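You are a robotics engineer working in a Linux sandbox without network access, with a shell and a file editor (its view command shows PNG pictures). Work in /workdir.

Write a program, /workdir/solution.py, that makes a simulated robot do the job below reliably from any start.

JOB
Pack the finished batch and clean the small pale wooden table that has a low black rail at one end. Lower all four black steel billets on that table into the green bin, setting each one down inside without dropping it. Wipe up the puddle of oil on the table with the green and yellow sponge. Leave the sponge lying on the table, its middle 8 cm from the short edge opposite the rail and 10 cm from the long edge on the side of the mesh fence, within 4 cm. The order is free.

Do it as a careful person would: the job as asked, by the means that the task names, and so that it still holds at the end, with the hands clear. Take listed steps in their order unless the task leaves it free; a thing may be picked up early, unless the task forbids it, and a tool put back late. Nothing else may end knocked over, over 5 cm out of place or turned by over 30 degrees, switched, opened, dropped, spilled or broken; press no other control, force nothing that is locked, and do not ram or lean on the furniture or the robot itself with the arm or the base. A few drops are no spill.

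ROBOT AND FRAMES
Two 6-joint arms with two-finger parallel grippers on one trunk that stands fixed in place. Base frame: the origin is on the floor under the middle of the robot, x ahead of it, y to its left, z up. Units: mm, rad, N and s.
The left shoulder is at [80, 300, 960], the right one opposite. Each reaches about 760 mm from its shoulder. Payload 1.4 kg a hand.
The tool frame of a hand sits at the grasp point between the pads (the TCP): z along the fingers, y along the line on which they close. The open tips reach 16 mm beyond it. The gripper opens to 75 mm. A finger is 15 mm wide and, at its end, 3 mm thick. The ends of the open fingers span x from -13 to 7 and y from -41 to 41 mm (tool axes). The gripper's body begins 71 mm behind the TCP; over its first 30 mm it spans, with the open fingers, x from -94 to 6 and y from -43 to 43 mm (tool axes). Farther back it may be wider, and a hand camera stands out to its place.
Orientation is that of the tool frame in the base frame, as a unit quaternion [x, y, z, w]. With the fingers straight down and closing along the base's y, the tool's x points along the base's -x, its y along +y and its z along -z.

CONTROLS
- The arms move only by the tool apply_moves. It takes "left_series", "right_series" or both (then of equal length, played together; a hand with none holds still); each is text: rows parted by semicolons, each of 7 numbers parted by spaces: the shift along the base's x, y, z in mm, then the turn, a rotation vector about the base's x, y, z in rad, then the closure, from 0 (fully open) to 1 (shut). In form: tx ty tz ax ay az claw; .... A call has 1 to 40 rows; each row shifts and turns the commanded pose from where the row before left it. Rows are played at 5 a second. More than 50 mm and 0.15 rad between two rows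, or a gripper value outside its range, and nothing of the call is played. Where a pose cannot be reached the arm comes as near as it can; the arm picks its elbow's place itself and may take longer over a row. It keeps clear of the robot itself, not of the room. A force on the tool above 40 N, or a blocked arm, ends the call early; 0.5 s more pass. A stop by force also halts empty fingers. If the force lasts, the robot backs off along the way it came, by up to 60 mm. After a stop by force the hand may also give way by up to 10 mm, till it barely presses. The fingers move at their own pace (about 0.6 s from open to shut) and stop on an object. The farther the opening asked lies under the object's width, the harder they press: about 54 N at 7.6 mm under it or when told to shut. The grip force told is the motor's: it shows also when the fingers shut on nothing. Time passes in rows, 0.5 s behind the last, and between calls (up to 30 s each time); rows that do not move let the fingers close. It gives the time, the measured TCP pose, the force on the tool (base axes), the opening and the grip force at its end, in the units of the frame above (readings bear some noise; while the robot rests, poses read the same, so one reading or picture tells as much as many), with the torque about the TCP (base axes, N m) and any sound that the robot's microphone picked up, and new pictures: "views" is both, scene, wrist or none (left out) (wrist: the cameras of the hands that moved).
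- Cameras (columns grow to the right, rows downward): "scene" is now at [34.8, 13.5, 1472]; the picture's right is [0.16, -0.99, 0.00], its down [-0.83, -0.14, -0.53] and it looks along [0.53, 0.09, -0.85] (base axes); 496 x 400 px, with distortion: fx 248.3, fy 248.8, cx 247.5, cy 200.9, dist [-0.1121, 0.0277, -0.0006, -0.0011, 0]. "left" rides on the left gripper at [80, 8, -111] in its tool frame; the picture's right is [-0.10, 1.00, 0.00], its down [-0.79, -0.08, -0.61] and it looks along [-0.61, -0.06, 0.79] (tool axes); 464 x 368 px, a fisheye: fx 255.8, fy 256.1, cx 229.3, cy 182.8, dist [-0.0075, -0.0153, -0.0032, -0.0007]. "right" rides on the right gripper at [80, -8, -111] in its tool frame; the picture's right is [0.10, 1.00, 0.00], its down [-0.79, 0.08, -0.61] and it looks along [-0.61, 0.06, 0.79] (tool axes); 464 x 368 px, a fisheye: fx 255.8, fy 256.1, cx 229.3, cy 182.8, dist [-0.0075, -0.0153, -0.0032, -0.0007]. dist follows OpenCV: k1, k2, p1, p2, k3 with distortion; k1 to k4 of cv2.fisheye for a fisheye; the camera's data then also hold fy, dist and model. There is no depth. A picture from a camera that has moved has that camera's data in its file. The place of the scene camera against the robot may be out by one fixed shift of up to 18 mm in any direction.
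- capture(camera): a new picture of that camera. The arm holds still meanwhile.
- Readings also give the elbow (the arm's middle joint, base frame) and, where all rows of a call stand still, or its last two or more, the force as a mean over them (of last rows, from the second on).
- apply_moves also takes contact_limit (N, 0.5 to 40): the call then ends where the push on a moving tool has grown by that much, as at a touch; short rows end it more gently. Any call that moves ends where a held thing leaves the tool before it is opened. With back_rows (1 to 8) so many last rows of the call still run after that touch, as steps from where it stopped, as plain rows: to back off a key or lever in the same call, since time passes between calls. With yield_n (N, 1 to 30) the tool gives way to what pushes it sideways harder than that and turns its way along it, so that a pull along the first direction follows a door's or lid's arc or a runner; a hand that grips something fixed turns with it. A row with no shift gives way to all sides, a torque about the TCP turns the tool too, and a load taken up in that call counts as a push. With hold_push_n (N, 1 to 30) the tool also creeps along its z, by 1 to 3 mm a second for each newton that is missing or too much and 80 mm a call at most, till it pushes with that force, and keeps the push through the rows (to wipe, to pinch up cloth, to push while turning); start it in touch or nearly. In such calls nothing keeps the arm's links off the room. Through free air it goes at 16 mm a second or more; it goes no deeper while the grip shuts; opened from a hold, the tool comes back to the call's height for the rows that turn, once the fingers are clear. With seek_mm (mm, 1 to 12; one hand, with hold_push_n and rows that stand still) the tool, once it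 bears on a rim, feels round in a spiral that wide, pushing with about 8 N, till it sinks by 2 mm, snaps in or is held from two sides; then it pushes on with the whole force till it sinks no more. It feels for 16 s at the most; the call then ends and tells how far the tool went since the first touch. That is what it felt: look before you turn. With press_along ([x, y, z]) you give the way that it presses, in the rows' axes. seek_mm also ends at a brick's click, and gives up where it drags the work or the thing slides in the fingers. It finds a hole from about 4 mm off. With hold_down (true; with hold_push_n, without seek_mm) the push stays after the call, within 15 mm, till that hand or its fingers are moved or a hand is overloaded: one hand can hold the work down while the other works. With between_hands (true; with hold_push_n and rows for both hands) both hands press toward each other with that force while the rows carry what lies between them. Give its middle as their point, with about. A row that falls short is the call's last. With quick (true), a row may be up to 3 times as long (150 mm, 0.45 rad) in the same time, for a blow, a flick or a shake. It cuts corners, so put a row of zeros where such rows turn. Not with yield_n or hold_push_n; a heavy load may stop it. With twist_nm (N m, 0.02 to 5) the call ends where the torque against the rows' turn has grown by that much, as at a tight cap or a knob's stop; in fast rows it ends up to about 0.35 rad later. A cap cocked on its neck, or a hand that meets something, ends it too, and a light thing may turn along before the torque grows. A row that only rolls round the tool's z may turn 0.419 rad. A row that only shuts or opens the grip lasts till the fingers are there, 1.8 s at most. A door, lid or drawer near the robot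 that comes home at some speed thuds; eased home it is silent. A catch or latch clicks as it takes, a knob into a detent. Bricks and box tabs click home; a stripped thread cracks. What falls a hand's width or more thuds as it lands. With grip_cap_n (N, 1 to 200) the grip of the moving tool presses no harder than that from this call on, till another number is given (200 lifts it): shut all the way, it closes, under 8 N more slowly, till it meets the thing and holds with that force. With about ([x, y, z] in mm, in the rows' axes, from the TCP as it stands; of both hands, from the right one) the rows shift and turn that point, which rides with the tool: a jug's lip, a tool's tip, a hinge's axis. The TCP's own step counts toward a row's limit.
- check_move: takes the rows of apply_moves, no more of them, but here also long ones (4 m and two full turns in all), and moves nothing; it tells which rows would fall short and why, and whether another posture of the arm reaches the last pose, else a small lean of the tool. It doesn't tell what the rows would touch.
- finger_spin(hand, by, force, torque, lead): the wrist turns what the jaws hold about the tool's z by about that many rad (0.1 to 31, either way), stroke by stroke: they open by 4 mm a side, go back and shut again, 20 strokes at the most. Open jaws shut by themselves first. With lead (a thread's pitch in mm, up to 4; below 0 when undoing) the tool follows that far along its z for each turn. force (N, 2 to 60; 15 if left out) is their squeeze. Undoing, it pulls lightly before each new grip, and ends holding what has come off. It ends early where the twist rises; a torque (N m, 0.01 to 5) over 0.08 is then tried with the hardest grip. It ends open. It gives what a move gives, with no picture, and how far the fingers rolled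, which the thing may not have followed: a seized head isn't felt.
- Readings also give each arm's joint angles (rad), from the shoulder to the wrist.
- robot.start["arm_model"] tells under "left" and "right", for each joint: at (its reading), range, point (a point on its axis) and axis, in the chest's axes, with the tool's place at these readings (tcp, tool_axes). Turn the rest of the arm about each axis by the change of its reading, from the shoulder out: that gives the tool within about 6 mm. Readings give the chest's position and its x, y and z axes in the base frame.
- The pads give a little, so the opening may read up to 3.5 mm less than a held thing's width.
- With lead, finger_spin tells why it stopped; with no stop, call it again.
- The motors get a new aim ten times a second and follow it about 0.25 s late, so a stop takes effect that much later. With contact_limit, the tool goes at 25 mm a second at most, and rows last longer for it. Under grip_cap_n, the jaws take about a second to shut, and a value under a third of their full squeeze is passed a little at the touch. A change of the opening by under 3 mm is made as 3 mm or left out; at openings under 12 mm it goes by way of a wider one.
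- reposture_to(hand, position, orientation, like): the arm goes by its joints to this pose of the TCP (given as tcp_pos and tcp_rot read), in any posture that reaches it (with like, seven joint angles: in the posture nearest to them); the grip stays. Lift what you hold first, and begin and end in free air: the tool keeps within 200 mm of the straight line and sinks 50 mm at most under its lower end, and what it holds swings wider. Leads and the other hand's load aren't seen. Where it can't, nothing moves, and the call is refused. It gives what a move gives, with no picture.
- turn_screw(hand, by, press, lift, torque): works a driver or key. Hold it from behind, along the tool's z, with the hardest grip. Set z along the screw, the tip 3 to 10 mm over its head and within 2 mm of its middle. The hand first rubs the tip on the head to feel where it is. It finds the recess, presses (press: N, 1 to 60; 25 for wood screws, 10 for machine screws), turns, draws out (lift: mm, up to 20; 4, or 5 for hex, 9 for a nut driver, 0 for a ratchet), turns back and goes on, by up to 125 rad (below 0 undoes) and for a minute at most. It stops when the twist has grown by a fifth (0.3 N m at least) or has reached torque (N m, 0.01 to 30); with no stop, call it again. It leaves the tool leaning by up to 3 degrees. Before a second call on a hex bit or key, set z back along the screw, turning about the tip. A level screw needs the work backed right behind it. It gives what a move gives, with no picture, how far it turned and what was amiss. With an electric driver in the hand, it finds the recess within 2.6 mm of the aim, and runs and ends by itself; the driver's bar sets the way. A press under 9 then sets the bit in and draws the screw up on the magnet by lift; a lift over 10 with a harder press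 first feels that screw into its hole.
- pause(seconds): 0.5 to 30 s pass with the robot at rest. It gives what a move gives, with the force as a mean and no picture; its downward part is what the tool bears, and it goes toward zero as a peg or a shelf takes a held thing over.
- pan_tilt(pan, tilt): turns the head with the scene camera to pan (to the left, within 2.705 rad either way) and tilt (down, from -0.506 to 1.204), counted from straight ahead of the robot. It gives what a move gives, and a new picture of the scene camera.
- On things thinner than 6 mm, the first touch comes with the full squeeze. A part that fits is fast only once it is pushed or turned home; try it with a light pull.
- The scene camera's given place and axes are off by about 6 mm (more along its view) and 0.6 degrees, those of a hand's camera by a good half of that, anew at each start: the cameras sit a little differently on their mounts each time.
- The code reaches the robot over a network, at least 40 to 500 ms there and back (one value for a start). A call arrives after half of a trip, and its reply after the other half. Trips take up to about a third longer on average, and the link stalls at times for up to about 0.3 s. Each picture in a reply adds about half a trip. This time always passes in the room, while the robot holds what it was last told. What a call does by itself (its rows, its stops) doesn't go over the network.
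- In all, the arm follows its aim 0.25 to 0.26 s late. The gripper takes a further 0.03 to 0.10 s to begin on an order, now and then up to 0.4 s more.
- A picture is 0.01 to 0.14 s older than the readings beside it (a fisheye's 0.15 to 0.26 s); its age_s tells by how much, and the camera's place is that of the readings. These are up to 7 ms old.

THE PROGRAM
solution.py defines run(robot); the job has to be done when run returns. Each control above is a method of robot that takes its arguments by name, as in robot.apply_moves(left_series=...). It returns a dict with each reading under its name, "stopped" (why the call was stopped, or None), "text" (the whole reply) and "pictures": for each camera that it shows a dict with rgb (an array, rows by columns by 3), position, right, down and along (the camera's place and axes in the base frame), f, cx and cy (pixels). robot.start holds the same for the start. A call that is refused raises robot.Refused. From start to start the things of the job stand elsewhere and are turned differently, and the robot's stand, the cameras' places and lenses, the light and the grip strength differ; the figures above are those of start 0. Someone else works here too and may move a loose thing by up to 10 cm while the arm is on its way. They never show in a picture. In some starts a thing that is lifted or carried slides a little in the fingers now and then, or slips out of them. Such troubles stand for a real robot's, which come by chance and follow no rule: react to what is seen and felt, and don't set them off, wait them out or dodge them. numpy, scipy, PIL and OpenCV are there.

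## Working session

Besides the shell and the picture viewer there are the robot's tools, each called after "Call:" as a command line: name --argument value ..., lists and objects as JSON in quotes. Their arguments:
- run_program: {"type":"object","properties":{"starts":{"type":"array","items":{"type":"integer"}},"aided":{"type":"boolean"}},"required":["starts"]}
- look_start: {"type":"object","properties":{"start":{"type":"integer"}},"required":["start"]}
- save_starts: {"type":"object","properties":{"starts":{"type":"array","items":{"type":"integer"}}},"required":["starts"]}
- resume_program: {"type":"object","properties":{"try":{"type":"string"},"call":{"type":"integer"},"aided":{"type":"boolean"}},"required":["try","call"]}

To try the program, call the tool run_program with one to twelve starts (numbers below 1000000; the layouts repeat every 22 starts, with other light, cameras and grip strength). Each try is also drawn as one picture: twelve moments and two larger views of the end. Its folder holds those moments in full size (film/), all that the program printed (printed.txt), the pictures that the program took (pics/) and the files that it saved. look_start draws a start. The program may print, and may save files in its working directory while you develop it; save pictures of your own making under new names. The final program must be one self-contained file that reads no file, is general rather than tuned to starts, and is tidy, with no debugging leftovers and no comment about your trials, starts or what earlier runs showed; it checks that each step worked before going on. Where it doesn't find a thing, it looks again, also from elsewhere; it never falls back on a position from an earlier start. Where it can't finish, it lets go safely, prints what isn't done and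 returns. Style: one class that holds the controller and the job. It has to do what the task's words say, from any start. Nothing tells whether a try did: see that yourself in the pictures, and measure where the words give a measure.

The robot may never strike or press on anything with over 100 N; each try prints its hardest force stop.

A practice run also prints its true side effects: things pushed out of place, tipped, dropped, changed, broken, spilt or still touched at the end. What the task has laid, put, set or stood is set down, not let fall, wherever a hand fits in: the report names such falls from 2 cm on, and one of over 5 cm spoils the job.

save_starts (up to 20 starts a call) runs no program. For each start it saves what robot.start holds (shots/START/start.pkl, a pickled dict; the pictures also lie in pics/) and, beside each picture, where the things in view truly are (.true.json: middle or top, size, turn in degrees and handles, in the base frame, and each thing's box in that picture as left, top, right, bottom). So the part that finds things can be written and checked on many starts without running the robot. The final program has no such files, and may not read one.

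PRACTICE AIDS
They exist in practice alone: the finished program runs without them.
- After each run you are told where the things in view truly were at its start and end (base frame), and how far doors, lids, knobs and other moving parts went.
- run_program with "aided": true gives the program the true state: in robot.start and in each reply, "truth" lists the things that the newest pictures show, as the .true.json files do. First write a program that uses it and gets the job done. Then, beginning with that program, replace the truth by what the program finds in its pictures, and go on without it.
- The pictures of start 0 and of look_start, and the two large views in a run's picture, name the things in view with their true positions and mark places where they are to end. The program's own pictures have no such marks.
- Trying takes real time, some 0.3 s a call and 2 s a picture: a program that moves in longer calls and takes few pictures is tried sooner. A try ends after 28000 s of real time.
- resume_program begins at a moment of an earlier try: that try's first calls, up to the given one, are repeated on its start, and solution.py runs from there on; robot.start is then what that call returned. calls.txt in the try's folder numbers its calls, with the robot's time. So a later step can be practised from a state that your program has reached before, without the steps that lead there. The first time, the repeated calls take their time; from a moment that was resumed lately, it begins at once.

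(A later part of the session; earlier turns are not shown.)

```bash
cd /workdir && cat src/c_arm.py src/d_job.py
```

```text
# ---------------------------------------------------------------- arms

def make_arm(name, start):
    """An arm's joints, its camera's mount and what is known of their errors."""
    model = start["arm_model"][name]
    chest = frame(start["chest position"], np.transpose(start["chest axes"]))
    joints = np.flatnonzero(np.any(model["axis"], axis=1))
    zero, limits, points, axes = (np.array(model[key], float)[joints] for key in ("at", "range", "point", "axis"))
    limits += (0.08, -0.08)
    limits[ELBOW, 0] = 0.55
    tool_axes = Rotation.from_matrix(np.transpose(model["tool_axes"])).as_matrix()
    tcp = frame(start[name + "_tcp_pos"], Rotation.from_quat(start[name + "_tcp_rot"]).as_matrix())
    return Record(name=name, side=1 if name == "left" else -1, joints=joints, zero=zero, limits=limits, points=carry(chest, points),
                  axes=unit(axes) @ chest[:3, :3].T, tool=chest @ frame(model["tcp"], tool_axes),
                  mount=inverse(tcp) @ camera_pose(start["pictures"][name]), mount_doubt=25 * np.eye(3),
                  bias=np.zeros(9), doubt=BIAS_DOUBT.copy(), last_look=zero, white=None, lag=np.zeros(6),
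                  opening=FULL_OPENING, bearing=0.0, load=None, grip=None)


def forward(arm, angles):
    """The tool's poses in the base frame, and their Jacobians, for rows of joint angles."""
    poses = np.tile(np.eye(4), (len(angles), 1, 1))
    axes, points = [], []
    for axis, point, change in zip(arm.axes, arm.points, (angles - arm.zero).T):
        axes.append(poses[:, :3, :3] @ axis)
        points.append(poses[:, :3, :3] @ point + poses[:, :3, 3])
        poses[:, :3, :3] = poses[:, :3, :3] @ Rotation.from_rotvec(change[:, None] * axis).as_matrix()
        poses[:, :3, 3] = points[-1] - poses[:, :3, :3] @ point
    poses = poses @ arm.tool
    shifts = np.cross(axes, poses[:, :3, 3] - np.array(points))
    return poses, np.concatenate([shifts, axes], -1).transpose(1, 2, 0)


def backward(arm, goals):
    """Joint angles that come nearest to these poses in the base frame, and what is missing (mm)."""
    lever = np.array([1, 1, 1, 150, 150, 150.0])
    angles = np.tile(EASY_POSTURE, (len(goals), 1))
    for _ in range(30):
        poses, jacobians = forward(arm, angles)
        turns = Rotation.from_matrix(goals[:, :3, :3] @ poses[:, :3, :3].transpose(0, 2, 1)).as_rotvec()
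        miss = np.c_[goals[:, :3, 3] - poses[:, :3, 3], turns] * lever
        jacobians = jacobians * lever[:, None]
        for _ in range(2):
            across = jacobians.transpose(0, 2, 1)
            step = np.linalg.solve(across @ jacobians + 30 * np.eye(6), across @ miss[..., None])[..., 0]
            stuck = np.where(step < 0, angles <= arm.limits[:, 0], angles >= arm.limits[:, 1])
            jacobians = jacobians * ~stuck[:, None]
        step *= 0.4 / np.maximum(abs(step).max(1, keepdims=True), 0.4)
        angles = np.clip(angles + step, *arm.limits.T)
    return angles, np.linalg.norm(miss, axis=1)


def surface(solids, every):
    """Points spread over the edges of these solids."""
    return np.concatenate([np.r_[part.corners, part.edges[::every, 0]] for part in solids])


def hand_points(opening):
    return np.r_[surface(HAND, 1), surface(finger_solids(opening), 2)]


def clearances(poses, points, things):
    """How far these points, carried by each of the poses, keep from each solid of the things."""
    points = np.c_[points, np.ones(len(points))].T.astype(np.float32)
    rooms = [np.full(len(poses), 100.0)]
    for item in things:
        local = (inverse(item.pose) @ np.array(poses)).astype(np.float32) @ points
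        rooms += [(part.faces.astype(np.float32) @ local).max(1).min(1)
                  for part in item.solids if part.colour not in (PALE, SHEEN)]
    return np.array(rooms)


def tightest(rooms):
    """A smooth minimum down the rows, so that the best choice keeps evenly clear of everything."""
    return -1.5 * np.log(np.exp(-np.clip(rooms, -100, 100) / 1.5).sum(0))


def grips_on(kind):
    """The poses in the tool's frame in which a thing may be held by its middle: each pitch, from either end."""
    tools = [flat(0, 0, yaw) @ frame(GRIP_POINT[kind], (0, np.pi - pitch, 0))
             for yaw in (0, np.pi) for pitch in PITCHES]
    return np.array([frame(PAD_MIDDLE) @ inverse(tool) for tool in tools])


def tipped(pose, lean, tilt):
    """A billet's pose on level ground, rocked about its length and its width till it stands on an edge."""
    middle = frame((0, 0, SIZES["billet"][2] / 2))
    rocked = pose @ middle @ frame(turn=(lean, 0, 0)) @ frame(turn=(0, tilt, 0)) @ inverse(middle)
    return raised(rocked, pose[2, 3] - carry(rocked, SHAPES["billet"][0].corners)[:, 2].min())


def block_points(kind):
    """Points round and along the lower half of a thing."""
    x, y, z = SIZES[kind] / 2
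    return surface([box((-x, x), span, (0, z), DARK) for span in ((-y, 0), (0, y))], 1)


def viewpoint(x, y):
    return frame((x, y, TRAVEL_HEIGHT + 20), (0, np.pi - 0.1, 0))


def over_table(poses, margin):
    return (abs(np.asarray(poses)[..., :2, 3] - TABLE / 2) < TABLE / 2 - margin).all(-1)


def line(start, goal, shares):
    return [nudged(start, gap(start, goal) * share) for share in shares]


def round_over(oil, yaw, slide):
    """The sponge's poses at the four corners of a round that wipes across these points, widthwise.

    slide (-1 to 1, lengthwise and widthwise) shifts the round as far as it still covers them."""
    own = carry(flat(0, 0, -yaw), oil)[:, :2]
    middle, half = (own.max(0) + own.min(0)) / 2, np.ptp(own, axis=0) / 2
    needed = half - WIPED
    reach = np.maximum(needed + OVERSHOOT, (6, 30))
    middle += np.multiply(slide, reach - needed)
    return [flat(0, 0, yaw) @ flat(*(middle + reach * signs), 0)
            for signs in ((-1, -1), (-1, 1), (1, 1), (1, -1))]


# ---------------------------------------------------------------- the controller and the job

class PackAndClean:
    """Keeps a model of the table and of both hands in the table's frame, and works from it.

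    A step that does not turn out as planned raises a RuntimeError; the hand is then freed,
    the table is looked over anew and the work goes on from what is seen."""

    def __init__(self, robot):
        self.robot = robot
        self.reading = robot.start
        self.arms = [make_arm(name, robot.start) for name in ("left", "right")]
        self.working = list(self.arms)
        self.stand = frame((0, 0, -TABLE_HEIGHT))
        self.head = None
        self.things = []
        self.oil = np.zeros(SPOTS.shape[:2], bool)
        self.oil_found = False

    # ------------------------------------------------------------ moving

    def angles(self, arm):
        return np.array(self.reading[arm.name + "_joint angles"])[arm.joints]

    def tcp(self, arm):
        """Where the tool truly is, as far as is known."""
        poses, _ = forward(arm, self.angles(arm)[None] + arm.bias[:6])
        return frame(arm.bias[6:]) @ self.stand @ poses[0]

    def postures(self, arm, goals):
        """The joint readings that put the tool truly at these poses, and what is missing (mm)."""
        biased = copy(arm)
        biased.zero = arm.zero - arm.bias[:6]
        return backward(biased, inverse(frame(arm.bias[6:]) @ self.stand) @ np.array(goals))

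    def backhanded(self, poses):
        """Which of these poses turn the hand so far round that the wrist might wind up the wrong way."""
        return poses[:, :3, 1] @ self.stand[:3, 1] < -0.75

    def holding(self, arm):
        return self.reading[arm.name + "_opening"] > 12 and self.reading[arm.name + "_grasp_force"] > 1.2

    def send(self, arm, steps):
        closure = 1 - arm.opening / FULL_OPENING
        rows = ";".join(" ".join(f"{value:.4f}" for value in (*step, closure)) for step in steps)
        self.reading = self.robot.apply_moves(**{arm.name + "_series": rows})

    def play(self, arm, steps):
        """Plays steps (shift and turn in the base frame) and checks that the load stays.

        Tells whether they ran to their end: a load that only gives in the fingers cuts them short."""
        for first in range(0, len(steps), 40):
            self.send(arm, steps[first:first + 40])
            trouble = "out of reach" if "out of reach" in self.reading["text"] else self.reading["stopped"]
            if arm.load and self.holding(arm):
                arm.load.pose = self.tcp(arm) @ arm.grip
            elif arm.load:
                trouble, arm.load = f"the {arm.load.kind} slipped out", None
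            if trouble:
                arm.lag, arm.bearing = np.zeros(6), weight_of(arm.load)
                if arm.load and "left the tool" in trouble:
                    return False
                raise RuntimeError(f"{arm.name} hand: {trouble}")
        return True

    def follow(self, arm, path, bearing):
        """Plays a path, each joint led by its friction and by what it gives under weight and drag."""
        angles = np.r_[[self.angles(arm)], self.postures(arm, path)[0]]
        weights = np.interp(range(len(angles)), (0, 4), (arm.bearing, bearing))
        friction = FRICTION * (1 + abs(bearing) / 20)
        lags = [arm.lag]
        for change in np.diff(angles, axis=0):
            lags.append(np.clip(lags[-1] + 5 * change, -friction, friction))
        heading = np.pad(np.diff(np.array(path)[:, :2, 3], axis=0), ((1, 1), (0, 0)))
        heading /= np.maximum(np.linalg.norm(heading, axis=1, keepdims=True), 1.5)
        forces = np.c_[DRAG * heading * np.maximum(-weights, 0)[:, None], weights]
        give = (forces[:, None] @ forward(arm, angles)[1][:, :3])[:, 0] / STIFFNESS
        poses, _ = forward(arm, angles + lags + give)
        steps = []
        for step in map(gap, poses, poses[1:]):
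            parts = int(max(np.linalg.norm(step[:3]) / 48, np.linalg.norm(step[3:]) / 0.14)) + 1
            steps += [step / parts] * parts
        if not self.play(arm, steps + [np.zeros(6)]):
            return False
        arm.lag = np.clip(lags[-1] + 0.5 * (angles[-1] - self.angles(arm)), -friction, friction)
        arm.bearing = bearing
        return True

    def go(self, arm, *goals, pace=30.0, bearing=None):
        """Moves the tool along straight lines, by at most pace mm a row.

        bearing (N, below zero to press down) changes the weight that the hand bears from now on."""
        for _ in range(4):
            path = [self.tcp(arm)]
            for goal in goals:
                way = gap(path[-1], goal)
                rows = 1.6 * max(np.linalg.norm(way[:3]) / pace, np.linalg.norm(way[3:]) / 0.12)
                phases = np.linspace(0, np.pi, max(int(rows), 4) + 2)[1:]
                path += line(path[-1], goal, (1 - np.cos(phases)) / 2)
            if self.follow(arm, path[1:], arm.bearing if bearing is None else bearing):
                return
        raise RuntimeError(f"{arm.name} hand: its load keeps sliding")

    def rest(self, arm):
        """Waits till the arm stands still, since a picture is older than the readings."""
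        for _ in range(4):
            before = self.tcp(arm)
            self.play(arm, np.zeros((1, 6)))
            if apart(before, self.tcp(arm)) < 1.5:
                break

    def settle(self, arm, goal):
        """Takes out what the soft joints left over."""
        for _ in range(2):
            if apart(self.tcp(arm), goal) > 3:
                self.go(arm, goal, pace=5)

    def lower(self, arm, goal):
        """Goes straight down to a goal, after lining up above it."""
        above = raised(goal, self.tcp(arm)[2, 3] - goal[2, 3])
        if apart(self.tcp(arm), above) > 3:
            self.go(arm, raised(above, -4), pace=5)
        for _ in range(2):
            self.go(arm, goal, pace=10)
            if self.tcp(arm)[2, 3] < goal[2, 3] + 7:
                return
        raise RuntimeError(f"{arm.name} hand: it met something on its way down")

    def lift(self, arm):
        """Rises clear of the ground with whatever the hand holds, and takes a look."""
        self.go(arm, raised(self.tcp(arm), 45), pace=10, bearing=weight_of(arm.load))
        self.look(arm)

    def travel(self, arm, goal):
        """Goes across to the goal: low where the way is clear, else above everything on the table."""
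        here = self.tcp(arm)
        ends = [raised(pose, max(here[2, 3], goal[2, 3]) - pose[2, 3]) for pose in (here, goal)]
        way = np.array(line(*ends, np.linspace(0, 1, 20)))
        points = hand_points(FULL_OPENING)
        if arm.load:
            points = np.r_[points, carry(arm.grip, block_points(arm.load.kind))]
        unwinding = self.backhanded(way).any()
        if unwinding or not over_table(way, 0).all() or clearances(way, points, self.things).min() < 8:
            ends = [raised(pose, max(0, TRAVEL_HEIGHT - pose[2, 3])) for pose in ends]
        first, last = ([end] if end[2, 3] > pose[2, 3] + 8 else [] for end, pose in zip(ends, (here, goal)))
        between = [viewpoint(*VIEWPOINT)] if unwinding else []
        self.go(arm, *first, *between, *last, goal, pace=30 if arm.load else 42)

    def set_opening(self, arm, opening):
        """Moves the fingers alone.  A soft thing that gives way ends the call early, which does no harm."""
        arm.opening = min(opening, FULL_OPENING)
        for _ in range(3):
            self.send(arm, np.zeros((4, 6)))
            if not self.reading["stopped"]:
                break
        return self.reading[arm.name + "_opening"]

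    def loosen(self, arm):
        """Opens the fingers till they are clear of whatever is between them."""
        for _ in range(6):
            pressing = self.holding(arm)
            self.set_opening(arm, max(arm.opening, self.reading[arm.name + "_opening"]) + 12)
            if not pressing:
                break

    def park(self, but=None):
        """Takes the hands out of the way, beside the table."""
        for arm in [arm for arm in self.working if arm is not but]:
            middle = carry(inverse(self.stand), (*TABLE / 2, 0))[1] if self.things else 0
            aside = max(320, arm.side * middle + 360 * bool(self.things))
            self.travel(arm, self.stand @ frame((320, arm.side * aside, TABLE_HEIGHT + 220), (0, np.pi, 0)))
            self.working = [other for other in self.working if other is not arm]

    # ------------------------------------------------------------ seeing

    def known(self, kind):
        return [item for item in self.things if item.kind == kind]

    def besides(self, *items):
        return [other for other in self.things if not any(other is item for item in items)]

    def lacking(self, kind):
        held = [arm for arm in self.arms if arm.load and arm.load.kind == kind]
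        return COUNTS[kind] - len(self.known(kind) + held)

    def packed(self, item):
        return item.kind == "billet" and any(lies_in(item.pose, container) for container in self.known("bin"))

    def update_things(self, view, camera_doubt, held=()):
        """Fits camera and things to a view, and looks anew for those that are not where they were."""
        for item in self.things[1:]:
            item.doubt = item.doubt + np.diag(np.square([0.7, 0.7, 0.007]))
        things = self.things + list(held)
        fit = best_alignment(view, things, camera_doubt)
        for item, fitted in sorted(zip(self.things[1:], fit.things[1:]), key=lambda pair: pair[1].seen):
            if not in_doubt(fitted, 0.8):
                continue
            rival = discover(fit.view, item.kind, [other for other in fit.things if other is not fitted])
            if rival and rival.seen > fitted.seen + 0.15:
                self.relocate(item, rival.pose)
                fit = best_alignment(view, things, camera_doubt)
        if fit.seen < 0.35:
            raise RuntimeError("the picture does not show what was expected")
        for item, fitted in zip(things, fit.things):
            vars(item).update(vars(fitted))
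        self.things[1:] = [item for item in self.things[1:]
                           if not in_doubt(item, 0.3) or item.kind == "bin" or self.packed(item)]
        for kind in COUNTS:
            while self.lacking(kind) and (item := discover(fit.view, kind, self.things)):
                item.fallen = self.packed(item)
                self.things.append(item)
        return fit

    def relocate(self, item, pose):
        """Puts a thing where it was found anew, with what is packed in it."""
        if item.kind == "sponge" and pose[:3, 0] @ item.pose[:3, 0] < 0:
            pose = pose @ flat(0, 0, np.pi)
        riders = [other for other in self.things if item.kind == "bin" and self.packed(other)]
        shift = pose @ inverse(item.pose)
        for moved in riders + [item]:
            vars(moved).update(vars(thing(moved.kind, shift @ moved.pose)), fallen=moved.fallen)

    def update_oil(self, view):
        if not self.lacking("bin") and not self.lacking("sponge"):
            oily, shown = find_oil(view, self.things)
            self.oil[shown] = oily[shown]
            self.oil_found |= self.oil.any()

    def find_the_table(self):
        """Turns the head till it sees the table with the bin, and finds where the robot stands against it."""
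        self.park()
        for pan, tilt in ((0, 1.0), (0, 0.8), (0.5, 0.9), (-0.5, 0.9)):
            self.reading = self.robot.pan_tilt(pan=pan, tilt=tilt)
            picture = self.reading["pictures"]["scene"]
            view = make_view(picture, camera_pose(picture))
            sort_colours(view, table_white(view, []))
            view.pose = inverse(find_table(view)) @ view.pose
            self.things = [thing("table", np.eye(4), (0, 0, 0))]
            sort_colours(view, table_white(view, self.things))
            for _ in range(2):
                if self.tried(self.update_things, view, SCENE_DOUBT):
                    view = best_alignment(view, self.things, SCENE_DOUBT).view
            if self.known("bin") and self.things[0].seen > 0.6:
                stand = view.pose @ inverse(camera_pose(picture))
                middle = np.r_[TABLE / 2, 0]
                self.stand = frame(middle, (0, 0, yaw_of(stand))) @ frame(-carry(inverse(stand), middle))
                self.head = view.pose
                self.update_oil(view)
                return
        self.things = []
        raise RuntimeError("the table with the green bin was not found")

    def survey(self):
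        """Looks over the whole table with the head's camera, the hands out of the way."""
        self.park()
        view = make_view(self.robot.capture(camera="scene")["pictures"]["scene"], self.head)
        sort_colours(view, table_white(view, self.things))
        self.update_oil(self.update_things(view, SCENE_DOUBT).view)

    def look(self, arm):
        """Takes a picture with a hand's camera; corrects the things, the grip and the arm's bias."""
        self.rest(arm)
        picture = self.robot.capture(camera=arm.name)["pictures"][arm.name]
        opening = self.reading[arm.name + "_opening"]
        tcp = self.tcp(arm)
        view = make_view(picture, tcp @ arm.mount)
        margin = 5 + int(2 * np.sqrt(arm.mount_doubt.max()))
        bare = view.clear * (1 - cover(view, [([box((-100, 8), (-70, 70), (-140, -52), DARK)], tcp)], margin))
        view.clear = bare * (1 - cover(view, [(finger_solids(opening), tcp)], margin))
        held = []
        if arm.load and arm.load.kind == "billet":
            held = [thing("billet", tcp @ arm.grip, (1, 1, 0.015), (0, 2, 4), held=True)]
        elif arm.load:
            view.clear *= 1 - cover(view, [(arm.load.solids, tcp @ arm.grip)], 2 * margin)
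        if arm.white is None:
            arm.white = table_white(view, self.things)
        sort_colours(view, arm.white)

        angles = self.angles(arm)
        drift = np.r_[0.004 + 0.02 * abs(angles - arm.last_look), 1, 1, 1]
        arm.doubt, arm.last_look = arm.doubt + np.diag(drift ** 2), angles
        jacobian = forward(arm, angles[None] + arm.bias[:6])[1][0]
        shifts, turns = self.stand[:3, :3] @ jacobian.reshape(2, 3, 6)
        shifts = shifts + np.cross(turns.T, view.pose[:3, 3] - tcp[:3, 3]).T
        effect = np.block([[shifts, np.eye(3)], [turns, np.zeros((3, 3))]])
        expected = effect @ arm.doubt @ effect.T
        fit = self.update_things(view, expected, held)
        if arm.mount_doubt.max() > 0.4 and opening > FULL_OPENING - 2:
            self.calibrate(arm, fit.view, bare)
        gain = arm.doubt @ effect.T @ np.linalg.inv(expected)
        arm.bias = arm.bias + gain @ gap(tcp @ arm.mount, fit.view.pose)
        arm.doubt = arm.doubt - gain @ (expected - fit.camera_doubt) @ gain.T
        if held and in_doubt(held[0], 0.75):
            self.refit_grip(arm, fit.view, held[0])
        if arm.load:
            arm.load.pose = self.tcp(arm) @ arm.grip
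        return fit.view

    def refit_grip(self, arm, view, held):
        """Finds where the held billet has slid to in the fingers."""
        loose = thing(held.kind, held.pose, (6, 6, 0.15), held.free, held=True)
        loose = best_alignment(view, self.things + [loose], STEADY).things[-1]
        if loose.seen > max(0.75, held.seen + 0.25) and loose.shown > 0.7 * held.shown:
            arm.grip = arm.mount @ inverse(view.pose) @ loose.pose

    def calibrate(self, arm, view, clear):
        """Finds the camera's place on the hand from the outlines of the open fingers."""
        view = copy(view)
        view.clear = clear
        fingers = thing("fingers", view.pose @ inverse(arm.mount), free=(0, 1, 2))
        fingers.doubt = arm.mount_doubt
        fingers = best_alignment(view, self.things + [fingers], STEADY).things[-1]
        if fingers.seen > 0.7:
            arm.mount, arm.mount_doubt = inverse(fingers.pose) @ view.pose, fingers.doubt

    def overview(self, arm, x, y):
        """Looks down on the table from this place, or from as near to it as the arm reaches."""
        self.park(but=arm)
        self.working = [arm]
        poses = [viewpoint(at, y) for at in np.linspace(x, VIEWPOINT[0], 8)]
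        arm.opening = FULL_OPENING
        self.travel(arm, poses[(self.postures(arm, poses)[1] < 0.5).argmax()])
        view = self.look(arm)
        if not self.oil_found:
            self.update_oil(view)

    def search(self):
        """Looks from several places with both hands, which also shows how each arm is off."""
        for arm in reversed(self.arms):
            self.overview(arm, *VIEWPOINT)
            self.overview(arm, 120, VIEWPOINT[1] + 70 * arm.side)
            if any(map(self.lacking, COUNTS)) or not self.oil_found:
                self.overview(arm, 220, VIEWPOINT[1] + 90 * arm.side)
```

```bash
cd /workdir && cat src/e_plan.py src/f_work.py
```

```text
    # ------------------------------------------------------------ planning

    def ease(self, arm, places, grips, opening, things, margin=0.0):
        """The room (mm) that the hand has with a thing at each place in each grip.

        It counts the things around, the robot's trunk and the end of the arm's reach."""
        poses = (np.array(places)[:, None] @ np.linalg.inv(grips)).reshape(-1, 4, 4)
        lifted = poses.copy()
        lifted[:, 2, 3] = BIN_RIM
        angles, missing = self.postures(arm, np.r_[poses, lifted])
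        ease = (40 * (angles[:, ELBOW] - 0.58) - 5 * missing).reshape(2, -1).min(0)
        ease -= 100 * self.backhanded(poses)
        rows = np.flatnonzero(ease > -1)
        if len(rows):
            points = hand_points(opening)
            as_read = forward(arm, angles[rows])[0]
            trunk = (as_read[:, 0, :3] @ points.T).min(1) + as_read[:, 0, 3] - TRUNK_FRONT
            rooms = clearances(poses[rows], points, things) - margin
            ease[rows] = tightest(np.r_[rooms, [ease[rows], trunk]])
        return np.minimum(ease, 15).reshape(len(places), len(grips))

    def for_all_grips(self, kind, rating):
        """A rating for each arm and grip, where it makes no odds from which end the thing was taken."""
        return np.array([np.tile(rating(arm, grips_on(kind)[:len(PITCHES)])[0], 2) for arm in self.arms])

    def spread(self, item):
        """The opening at which a finger goes midway between a thing and whatever lies beside it."""
        _, width, height = SIZES[item.kind]
        flanks = list(product((-25, 0, 25), (-width / 2, width / 2), [height / 2]))
        room = clearances([item.pose], flanks, self.besides(item)).min()
        return min(width + max(room - 5, 7), SPREAD[item.kind])

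    def taking(self, arm, item, grips):
        """The ease of taking a thing where it lies, for each lean of the hand and each grip.

        Only where nothing else will do does the hand lean, or a finger edge a loose neighbour aside."""
        places = [tipped(item.pose, lean, 0) for lean in LEANS]
        clear, free = (self.ease(arm, places, grips, self.spread(item), self.besides(item, *ignored))
                       for ignored in ([], self.loose_billets() + self.known("sponge")))
        ease = np.maximum(clear, np.minimum(free, 4 + 0.2 * clear))
        return np.where(LEANS[:, None], np.minimum(ease, 3 + 0.05 * ease), ease)

    def picking(self, item):
        """The ease of taking a thing where it lies, for each arm and grip."""
        return np.array([self.taking(arm, item, grips_on(item.kind)).max(0) for arm in self.arms])

    def shifting(self, item, wish):
        """The ease of taking a thing and laying it near a wish, for each arm and grip."""
        laying = self.for_all_grips(item.kind, lambda arm, grips: self.laying(arm, item, wish, grips))
        return np.minimum(self.picking(item), laying)

    def berths(self):
        """Groups of places for the next billet in the bin, each with what it would rest on; the best first."""
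        container = self.known("bin")[0]
        corners = sorted((container.pose @ flat(*(BERTH * signs), 0, BIN_FLOOR) for signs in product((1, -1), (1, -1))),
                         key=lambda pose: -carry(inverse(self.stand), pose[:3, 3])[0])
        for corner in corners:
            yield [(corner @ flat(x, y, 0), 0.4 * np.hypot(x, y)) for x, y in product((0, -4, 4), (0, -3, 3))], ()
        yield [(container.pose @ flat(x, y, 0, BIN_FLOOR), 0)
               for x, y in product(np.linspace(-54, 54, 7), np.linspace(-32, 32, 5))], ()
        for pair in combinations(filter(self.packed, self.things), 2):
            x, y, z = carry(inverse(pair[0].pose), pair[1].pose[:3, 3])
            if abs(x) < 25 and abs(y) < 65 and abs(z) < 10:
                yield [(pair[0].pose @ flat(x / 2 + shift, y / 2, 0, SIZES["billet"][2]), 0)
                       for shift in range(-15, 16, 5)], pair

    def berthing(self, arm, berth, grips, tilts=(0,)):
        """For each grip, the ease of the best place in a group of berths, and that place."""
        group, support = berth
        things = self.besides(*support)
        container = self.known("bin")[0]
        options = []
        for (pose, cost), room in zip(group, tightest(clearances([pose for pose, _ in group], block_points("billet"), things))):
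            inward = np.sign(pose[:3, 1] @ (pose[:3, 3] - container.pose[:3, 3]))
            leans = np.radians((0,) if support else (0, 8, 12, 16)) * inward
            options += [(tipped(pose, lean, tilt) @ flat(0, 0, turn), room, cost + 15 * abs(tilt))
                        for lean, tilt, turn in product(leans, tilts, (0, np.pi)) if room > 1]
        if not options:
            return np.full(len(grips), -np.inf), [None] * len(grips)
        places, rooms, costs = map(np.array, zip(*options))
        ease = self.ease(arm, places, grips, RELEASE["billet"], things)
        ease = tightest(np.array(np.broadcast_arrays(ease, rooms[:, None]))) - costs[:, None]
        return ease.max(0), places[ease.argmax(0)]

    def free_places(self, item, wish):
        """The clear and dry places for a thing on the table that come nearest to a wish, and their costs."""
        xs, ys = (np.arange(at % 35, size, 35) for at, size in zip(wish[:2, 3], TABLE))
        places = np.array([flat(x, y, yaw_of(wish) + turn)
                           for x, y, turn in product(xs, ys, np.radians(np.arange(0, 360, 45)))])
        wet = np.linalg.norm(places[:, None, :3, 3] - SPOTS[self.oil][::5], axis=2).min(1, initial=np.inf) < 65
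        places = places[over_table(places, 50) & ~wet]
        places = places[clearances(places, block_points(item.kind), self.besides(item)).min(0) > 10]
        costs = 0.02 * np.linalg.norm(places[:, :2, 3] - wish[:2, 3], axis=1) + abs(places[:, :3, 0] @ wish[:3, 1])
        best = np.argsort(costs)[:120]
        return places[best], costs[best]

    def laying(self, arm, item, wish, grips):
        """For each grip, the merit of the best free place near a wish, and that place."""
        places, costs = self.free_places(item, wish)
        ease = self.ease(arm, places, grips, RELEASE[item.kind], self.besides(item))
        merit = np.where(ease > ENOUGH_ROOM, 10 + np.minimum(ease, 5) - costs[:, None], -np.inf)
        return merit.max(0), places[merit.argmax(0)]

    def wiping(self, arm, grips):
        """For each grip, the ease of the best round over the largest patch of oil, and that round."""
        _, labels = cv2.connectedComponents(self.oil.astype(np.uint8))
        patch = SPOTS[labels == np.bincount(labels[self.oil]).argmax()]
        ways = list(product(np.radians(np.arange(0, 360, 15)), ((0, 0), (1, 0), (-1, 0), (0, 1), (0, -1))))
        rounds = np.array([round_over(patch, yaw, slide) for yaw, slide in ways])
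        places, things = rounds.reshape(-1, 4, 4), self.besides(*self.known("sponge"))
        room = clearances(places, block_points("sponge"), things).min(0) - 100 * ~over_table(places, 15)
        ease = self.ease(arm, places, grips, GRIPPED["sponge"], things, WIPING_MARGIN)
        ease = np.minimum(ease, room[:, None] - WIPING_MARGIN).reshape(len(rounds), 4, len(grips)).min(1)
        ease *= np.array([0.2 if any(slide) else 1 for _, slide in ways])[:, None]
        return ease.max(0), rounds[ease.argmax(0)]

    def plan_billet(self, billets):
        """Arm, billet and grip for the next move, and a place on the table to grip it anew if need be."""
        grips = grips_on("billet")
        picking = np.array([self.picking(item) for item in billets])
        for berth in self.berths():
            placing = self.for_all_grips("billet", lambda arm, half: self.berthing(arm, berth, half))
            if placing.max() < ENOUGH_ROOM:
                continue
            direct = np.minimum(picking - PICK_RESERVE, placing) + 0.01 * picking
            number, hand, grip = np.unravel_index(direct.argmax(), direct.shape)
            if direct.max() > max(ENOUGH_ROOM, placing.max() - 1):
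                return self.arms[hand], billets[number], grips[grip], None
            for number in np.argsort(-direct.max((1, 2))):
                item = billets[number]
                places, costs = self.free_places(item, flat(*item.pose[:2, 3], yaw_of(self.known("bin")[0].pose)))
                there = np.stack([self.ease(arm, places, grips, SPREAD["billet"], self.besides(item))
                                  for arm in self.arms], 1)
                first = np.minimum(there, picking[number])
                then = np.minimum(there - PICK_RESERVE, placing) + 0.01 * there
                staged = np.minimum(first.max((1, 2)) - PICK_RESERVE, then.max((1, 2)))
                best = (staged + 0.2 * there[:, placing > placing.max() - 0.5].max(1) - costs).argmax()
                if staged[best] > max(ENOUGH_ROOM, direct.max() + 0.5):
                    liking = np.minimum(first[best], AMPLE_ROOM) + 0.01 * first[best] + (then[best].max(1) == then[best].max())[:, None]
                    hand, grip = np.unravel_index(liking.argmax(), liking.shape)
                    return self.arms[hand], item, grips[grip], places[best]
            if direct.max() > ENOUGH_ROOM:
                number, hand, grip = np.unravel_index(direct.argmax(), direct.shape)
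                return self.arms[hand], billets[number], grips[grip], None
        raise RuntimeError("no billet can be brought to a free place in the bin")

    # ------------------------------------------------------------ handling things

    def pick(self, arm, item, grip):
        """Takes a thing in this grip and lifts it clear of the ground."""
        def goal(height):
            return raised(tipped(item.pose, lean, 0) @ inverse(grip), height)

        planned, lean = item.pose, LEANS[self.taking(arm, item, grip[None]).argmax()]
        if not any(arm is other for other in self.working):
            self.overview(arm, *VIEWPOINT)
        arm.opening = min(self.spread(item) + 15 * abs(lean), SPREAD[item.kind])
        for height in (100, 35, 0):
            (self.travel if height == 100 else self.lower)(arm, goal(height))
            self.look(arm)
            if in_doubt(item, 0.3) or apart(item.pose, planned) > 12:
                raise RuntimeError(f"the {item.kind} is no longer where it was")
        self.settle(arm, goal(0))
        if abs(self.set_opening(arm, SQUEEZE[item.kind]) - GRIPPED[item.kind]) > 4 or not self.holding(arm):
            raise RuntimeError(f"the {item.kind} was not gripped")
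        self.things = self.besides(item)
        lying = gap(grip, inverse(self.tcp(arm)) @ goal(0) @ grip)
        arm.load, arm.grip = item, nudged(grip, lying * (1, 0, 1, 0, 1, 0))
        self.lift(arm)

    def take(self, item, ease):
        """Picks a thing up with the arm and in the grip that have the most ease, and gives that arm."""
        if ease.max() < ENOUGH_ROOM:
            raise RuntimeError(f"the {item.kind} cannot be gripped where it lies")
        hand, grip = np.unravel_index(ease.argmax(), ease.shape)
        self.pick(self.arms[hand], item, grips_on(item.kind)[grip])
        return self.arms[hand]

    def set_down(self, arm, ground, place, heights, level=0.0):
        """Lowers what the hand holds to a place in the frame of a thing, and lets go once it rests there."""
        def goal(height):
            return raised(ground.pose @ place @ inverse(arm.grip), height)

        planned, grip = ground.pose, arm.grip
        self.travel(arm, goal(heights[0]))
        for height in heights[1:]:
            self.look(arm)
            if in_doubt(ground, 0.4) or apart(ground.pose, planned) > 12:
                raise RuntimeError(f"the {ground.kind} is no longer where it was")
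            if apart(arm.grip, grip) > 4:
                raise RuntimeError(f"the {arm.load.kind} has slid in the fingers")
            self.lower(arm, goal(height))
        self.go(arm, goal(-3), pace=5)
        self.go(arm, self.tcp(arm), bearing=-1.0)
        if abs(gap(goal(0), self.tcp(arm))[2]) > 8:
            raise RuntimeError(f"the {arm.load.kind} does not rest where it should")
        self.let_go(arm, level)

    def let_go(self, arm, height):
        item, arm.load = arm.load, None
        self.things.append(thing(item.kind, flat(*item.pose[:2, 3], yaw_of(item.pose), height), (2, 3, 0.03)))
        self.set_opening(arm, RELEASE[item.kind])
        self.lift(arm)

    def stow(self, arm):
        """Sets the held billet down in the bin."""
        container = self.known("bin")[0]
        for berth in self.berths():
            (ease,), (place,) = self.berthing(arm, berth, arm.grip[None], np.radians((0, -5, 5)))
            if ease > ENOUGH_ROOM:
                level = BIN_FLOOR + SIZES["billet"][2] * bool(berth[1])
                self.set_down(arm, container, inverse(container.pose) @ place, (145, 80, 40, 8), level)
                return
        raise RuntimeError("the billet fits nowhere in this grip")

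    def lay_down(self, arm, wish=None):
        """Sets what the hand holds down on the table, where it is wished or else close by."""
        wish = flat(*arm.load.pose[:2, 3], 0) if wish is None else wish
        (merit,), (place,) = self.laying(arm, arm.load, wish, arm.grip[None])
        if merit < 0:
            raise RuntimeError(f"there is no free place for the {arm.load.kind}")
        self.set_down(arm, self.things[0], place, (45, 8))

    def let_down(self, arm):
        """Lowers what the hand holds onto whatever is beneath it, and lets go."""
        if not over_table(arm.load.pose, 35):
            self.travel(arm, viewpoint(*VIEWPOINT))
        height = np.inf
        while 10 < self.tcp(arm)[2, 3] < height - 4:
            height = self.tcp(arm)[2, 3]
            self.go(arm, raised(self.tcp(arm), -14), pace=5)
        self.let_go(arm, max(0, arm.load.pose[2, 3]))

    def rub(self, arm):
        """Presses the held sponge on the table and takes it round and round across the oil."""
        (ease,), (corners,) = self.wiping(arm, arm.grip[None])
        if ease < ENOUGH_ROOM:
            raise RuntimeError("the oil cannot be reached in this grip")
        corners = list(corners @ inverse(arm.grip))
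        self.travel(arm, raised(corners[0], 45))
        self.look(arm)
        self.lower(arm, raised(corners[0], 5))
        self.go(arm, corners[0], bearing=-WIPING_PUSH)
        for _ in range(WIPING_ROUNDS):
            self.go(arm, *corners[1:], corners[0], pace=12)
        self.lift(arm)

    # ------------------------------------------------------------ the job

    def loose_billets(self):
        return [item for item in self.known("billet") if not self.packed(item)]

    def fallen_billets(self):
        return [item for item in self.things if item.fallen and self.packed(item)]

    def sponge_in_place(self):
        return any(np.linalg.norm(item.pose[:2, 3] - SPONGE_GOAL) < 15 for item in self.known("sponge"))

    def pack_billet(self):
        arm, item, grip, stage = self.plan_billet(self.loose_billets())
        self.pick(arm, item, grip)
        if stage is None:
            self.stow(arm)
        else:
            self.set_down(arm, self.things[0], stage, (45, 8))

    def retrieve_billet(self):
        """Takes a billet that has fallen into the bin back to the table, to pack it anew."""
        item, wish = self.fallen_billets()[0], flat(*VIEWPOINT, 0)
        self.lay_down(self.take(item, self.shifting(item, wish)), wish)

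    def use_sponge(self):
        """Takes the sponge, wipes if there is oil and the grip allows it, and lays the sponge in its place."""
        if not self.known("sponge"):
            raise RuntimeError("the sponge is not in sight")
        sponge = self.known("sponge")[0]
        wish = flat(*SPONGE_GOAL, yaw_of(sponge.pose))
        ease = self.shifting(sponge, wish)
        wiping = np.minimum(ease, self.for_all_grips("sponge", self.wiping) if self.oil.any() else 0)
        if wiping.max() > ENOUGH_ROOM:
            arm = self.take(sponge, np.minimum(wiping, AMPLE_ROOM) + 0.01 * ease)
            self.rub(arm)
            self.lay_down(arm, wish)
        else:
            self.lay_down(self.take(sponge, ease), flat(*SPONGE_GOAL, 0))
        self.survey()

    def chores(self):
        """The steps that are called for, the most urgent first, each with what is amiss."""
        if not self.things:
            return {self.find_the_table: "the table was not found, so nothing was packed or wiped"}
        unseen = [kind for kind in COUNTS if self.lacking(kind)] + ["oil"] * (not self.oil_found)
        amiss = {}
        if unseen or any(arm.white is None for arm in self.arms):
            amiss[self.search] = "not found: " + ", ".join(unseen or ["the hands' places"])
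        if self.fallen_billets():
            amiss[self.retrieve_billet] = "a billet fell into the bin and was not set down anew"
        if self.loose_billets():
            amiss[self.pack_billet] = f"{len(self.loose_billets())} of the billets still lie outside the bin"
        faults = ["oil is left on the table"] * bool(self.oil.any())
        faults += ["the sponge is not in its place"] * (not self.sponge_in_place())
        if faults:
            amiss[self.use_sponge] = " and ".join(faults)
        if self.working:
            amiss[self.survey] = "the hands are not clear of the table"
        return amiss

    def tried(self, step, *arguments):
        """Whether a step went through."""
        try:
            step(*arguments)
        except (RuntimeError, self.robot.Refused) as setback:
            print(f"Setback: {setback}.")
            return False
        return True

    def recover(self):
        """Frees the hand in the best way that works, and looks at how things stand."""
        for arm in self.working:
            stows = [self.stow] * 2 if arm.load and arm.load.kind == "billet" else []
            for way in stows + [self.lay_down] * 2 + [self.let_down] * 2:
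                if arm.load and self.tcp(arm)[2, 3] < TRAVEL_HEIGHT - 45:
                    self.tried(self.lift, arm)
                if arm.load:
                    self.tried(way, arm)
            if not arm.load:
                arm.bearing = 0.0
                self.tried(self.loosen, arm)
        if self.things:
            self.tried(self.survey)

    def work(self):
        """Does what is called for till nothing is left, or till a step has been tried often enough in vain."""
        attempts = Counter()
        while True:
            progress = sum(map(self.packed, self.things))
            step = next((step for step in self.chores() if attempts[step, progress] < PATIENCE), None)
            if step is None:
                break
            attempts[step, progress] += 1
            if not self.tried(step):
                self.recover()
        self.tried(self.park)
        for fault in self.chores().values():
            print(f"Not done: {fault}.")
```

```bash
cd /workdir && cp -r src dev/bak/src_pre_tidy && cat dev/sub.py && awk 'length>110 {print FILENAME":"FNR": "length": "$0}' src/*.py; python -m pyflakes solution.py 2>&1 | head; python -m pycodestyle --version
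```

```text
def sub(path, old, new):
    path='/workdir/'+path; s=open(path).read(); assert s.count(old)==1,(path,old,s.count(old)); open(path,'w').write(s.replace(old,new))
src/a_geometry.py:50: 114: # Half the length and width of the part of the pinched sponge that surely wipes, and how far it goes past the oil.
src/a_geometry.py:134: 112:     """The top, which runs on unbroken beneath the rail, and the rail, of which only the lower edge is sharp."""
src/a_geometry.py:174: 114:         solid([(x, y, z) for x, z in ((100, -122), (84, -102), (64, -118), (80, -138)) for y in (-22, 22)], DARK)]
src/b_vision.py:240: 111:             score += weight * cv2.filter2D(evidence, -1, kernel / kernel.sum(), borderType=cv2.BORDER_CONSTANT)
src/b_vision.py:272: 119:     layers = [(np.where(on_table, from_above(view, evidence, xs, ys, height), np.float32(-0.2)), (-x, x), (-y, y), 0.5)
src/c_arm.py:10: 114:     zero, limits, points, axes = (np.array(model[key], float)[joints] for key in ("at", "range", "point", "axis"))
src/c_arm.py:15: 132:     return Record(name=name, side=1 if name == "left" else -1, joints=joints, zero=zero, limits=limits, points=carry(chest, points),
src/c_arm.py:81: 112:     """The poses in the tool's frame in which a thing may be held by its middle: each pitch, from either end."""
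src/e_plan.py:54: 111:         """Groups of places for the next billet in the bin, each with what it would rest on; the best first."""
src/e_plan.py:56: 120:         corners = sorted((container.pose @ flat(*(BERTH * signs), 0, BIN_FLOOR) for signs in product((1, -1), (1, -1))),
src/e_plan.py:59: 114:             yield [(corner @ flat(x, y, 0), 0.4 * np.hypot(x, y)) for x, y in product((0, -4, 4), (0, -3, 3))], ()
src/e_plan.py:74: 128:         for (pose, cost), room in zip(group, tightest(clearances([pose for pose, _ in group], block_points("billet"), things))):
src/e_plan.py:91: 111:         wet = np.linalg.norm(places[:, None, :3, 3] - SPOTS[self.oil][::5], axis=2).min(1, initial=np.inf) < 65
src/e_plan.py:94: 115:         costs = 0.02 * np.linalg.norm(places[:, :2, 3] - wish[:2, 3], axis=1) + abs(places[:, :3, 0] @ wish[:3, 1])
src/e_plan.py:132: 114:                 places, costs = self.free_places(item, flat(*item.pose[:2, 3], yaw_of(self.known("bin")[0].pose)))
src/e_plan.py:140: 136:                     liking = np.minimum(first[best], AMPLE_ROOM) + 0.01 * first[best] + (then[best].max(1) == then[best].max())[:, None]
src/f_work.py:128: 111:         """Takes the sponge, wipes if there is oil and the grip allows it, and lays the sponge in its place."""
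src/f_work.py:188: 111:         """Does what is called for till nothing is left, or till a step has been tried often enough in vain."""
python3.13: No module named pyflakes
python3.13: No module named pycodestyle
```

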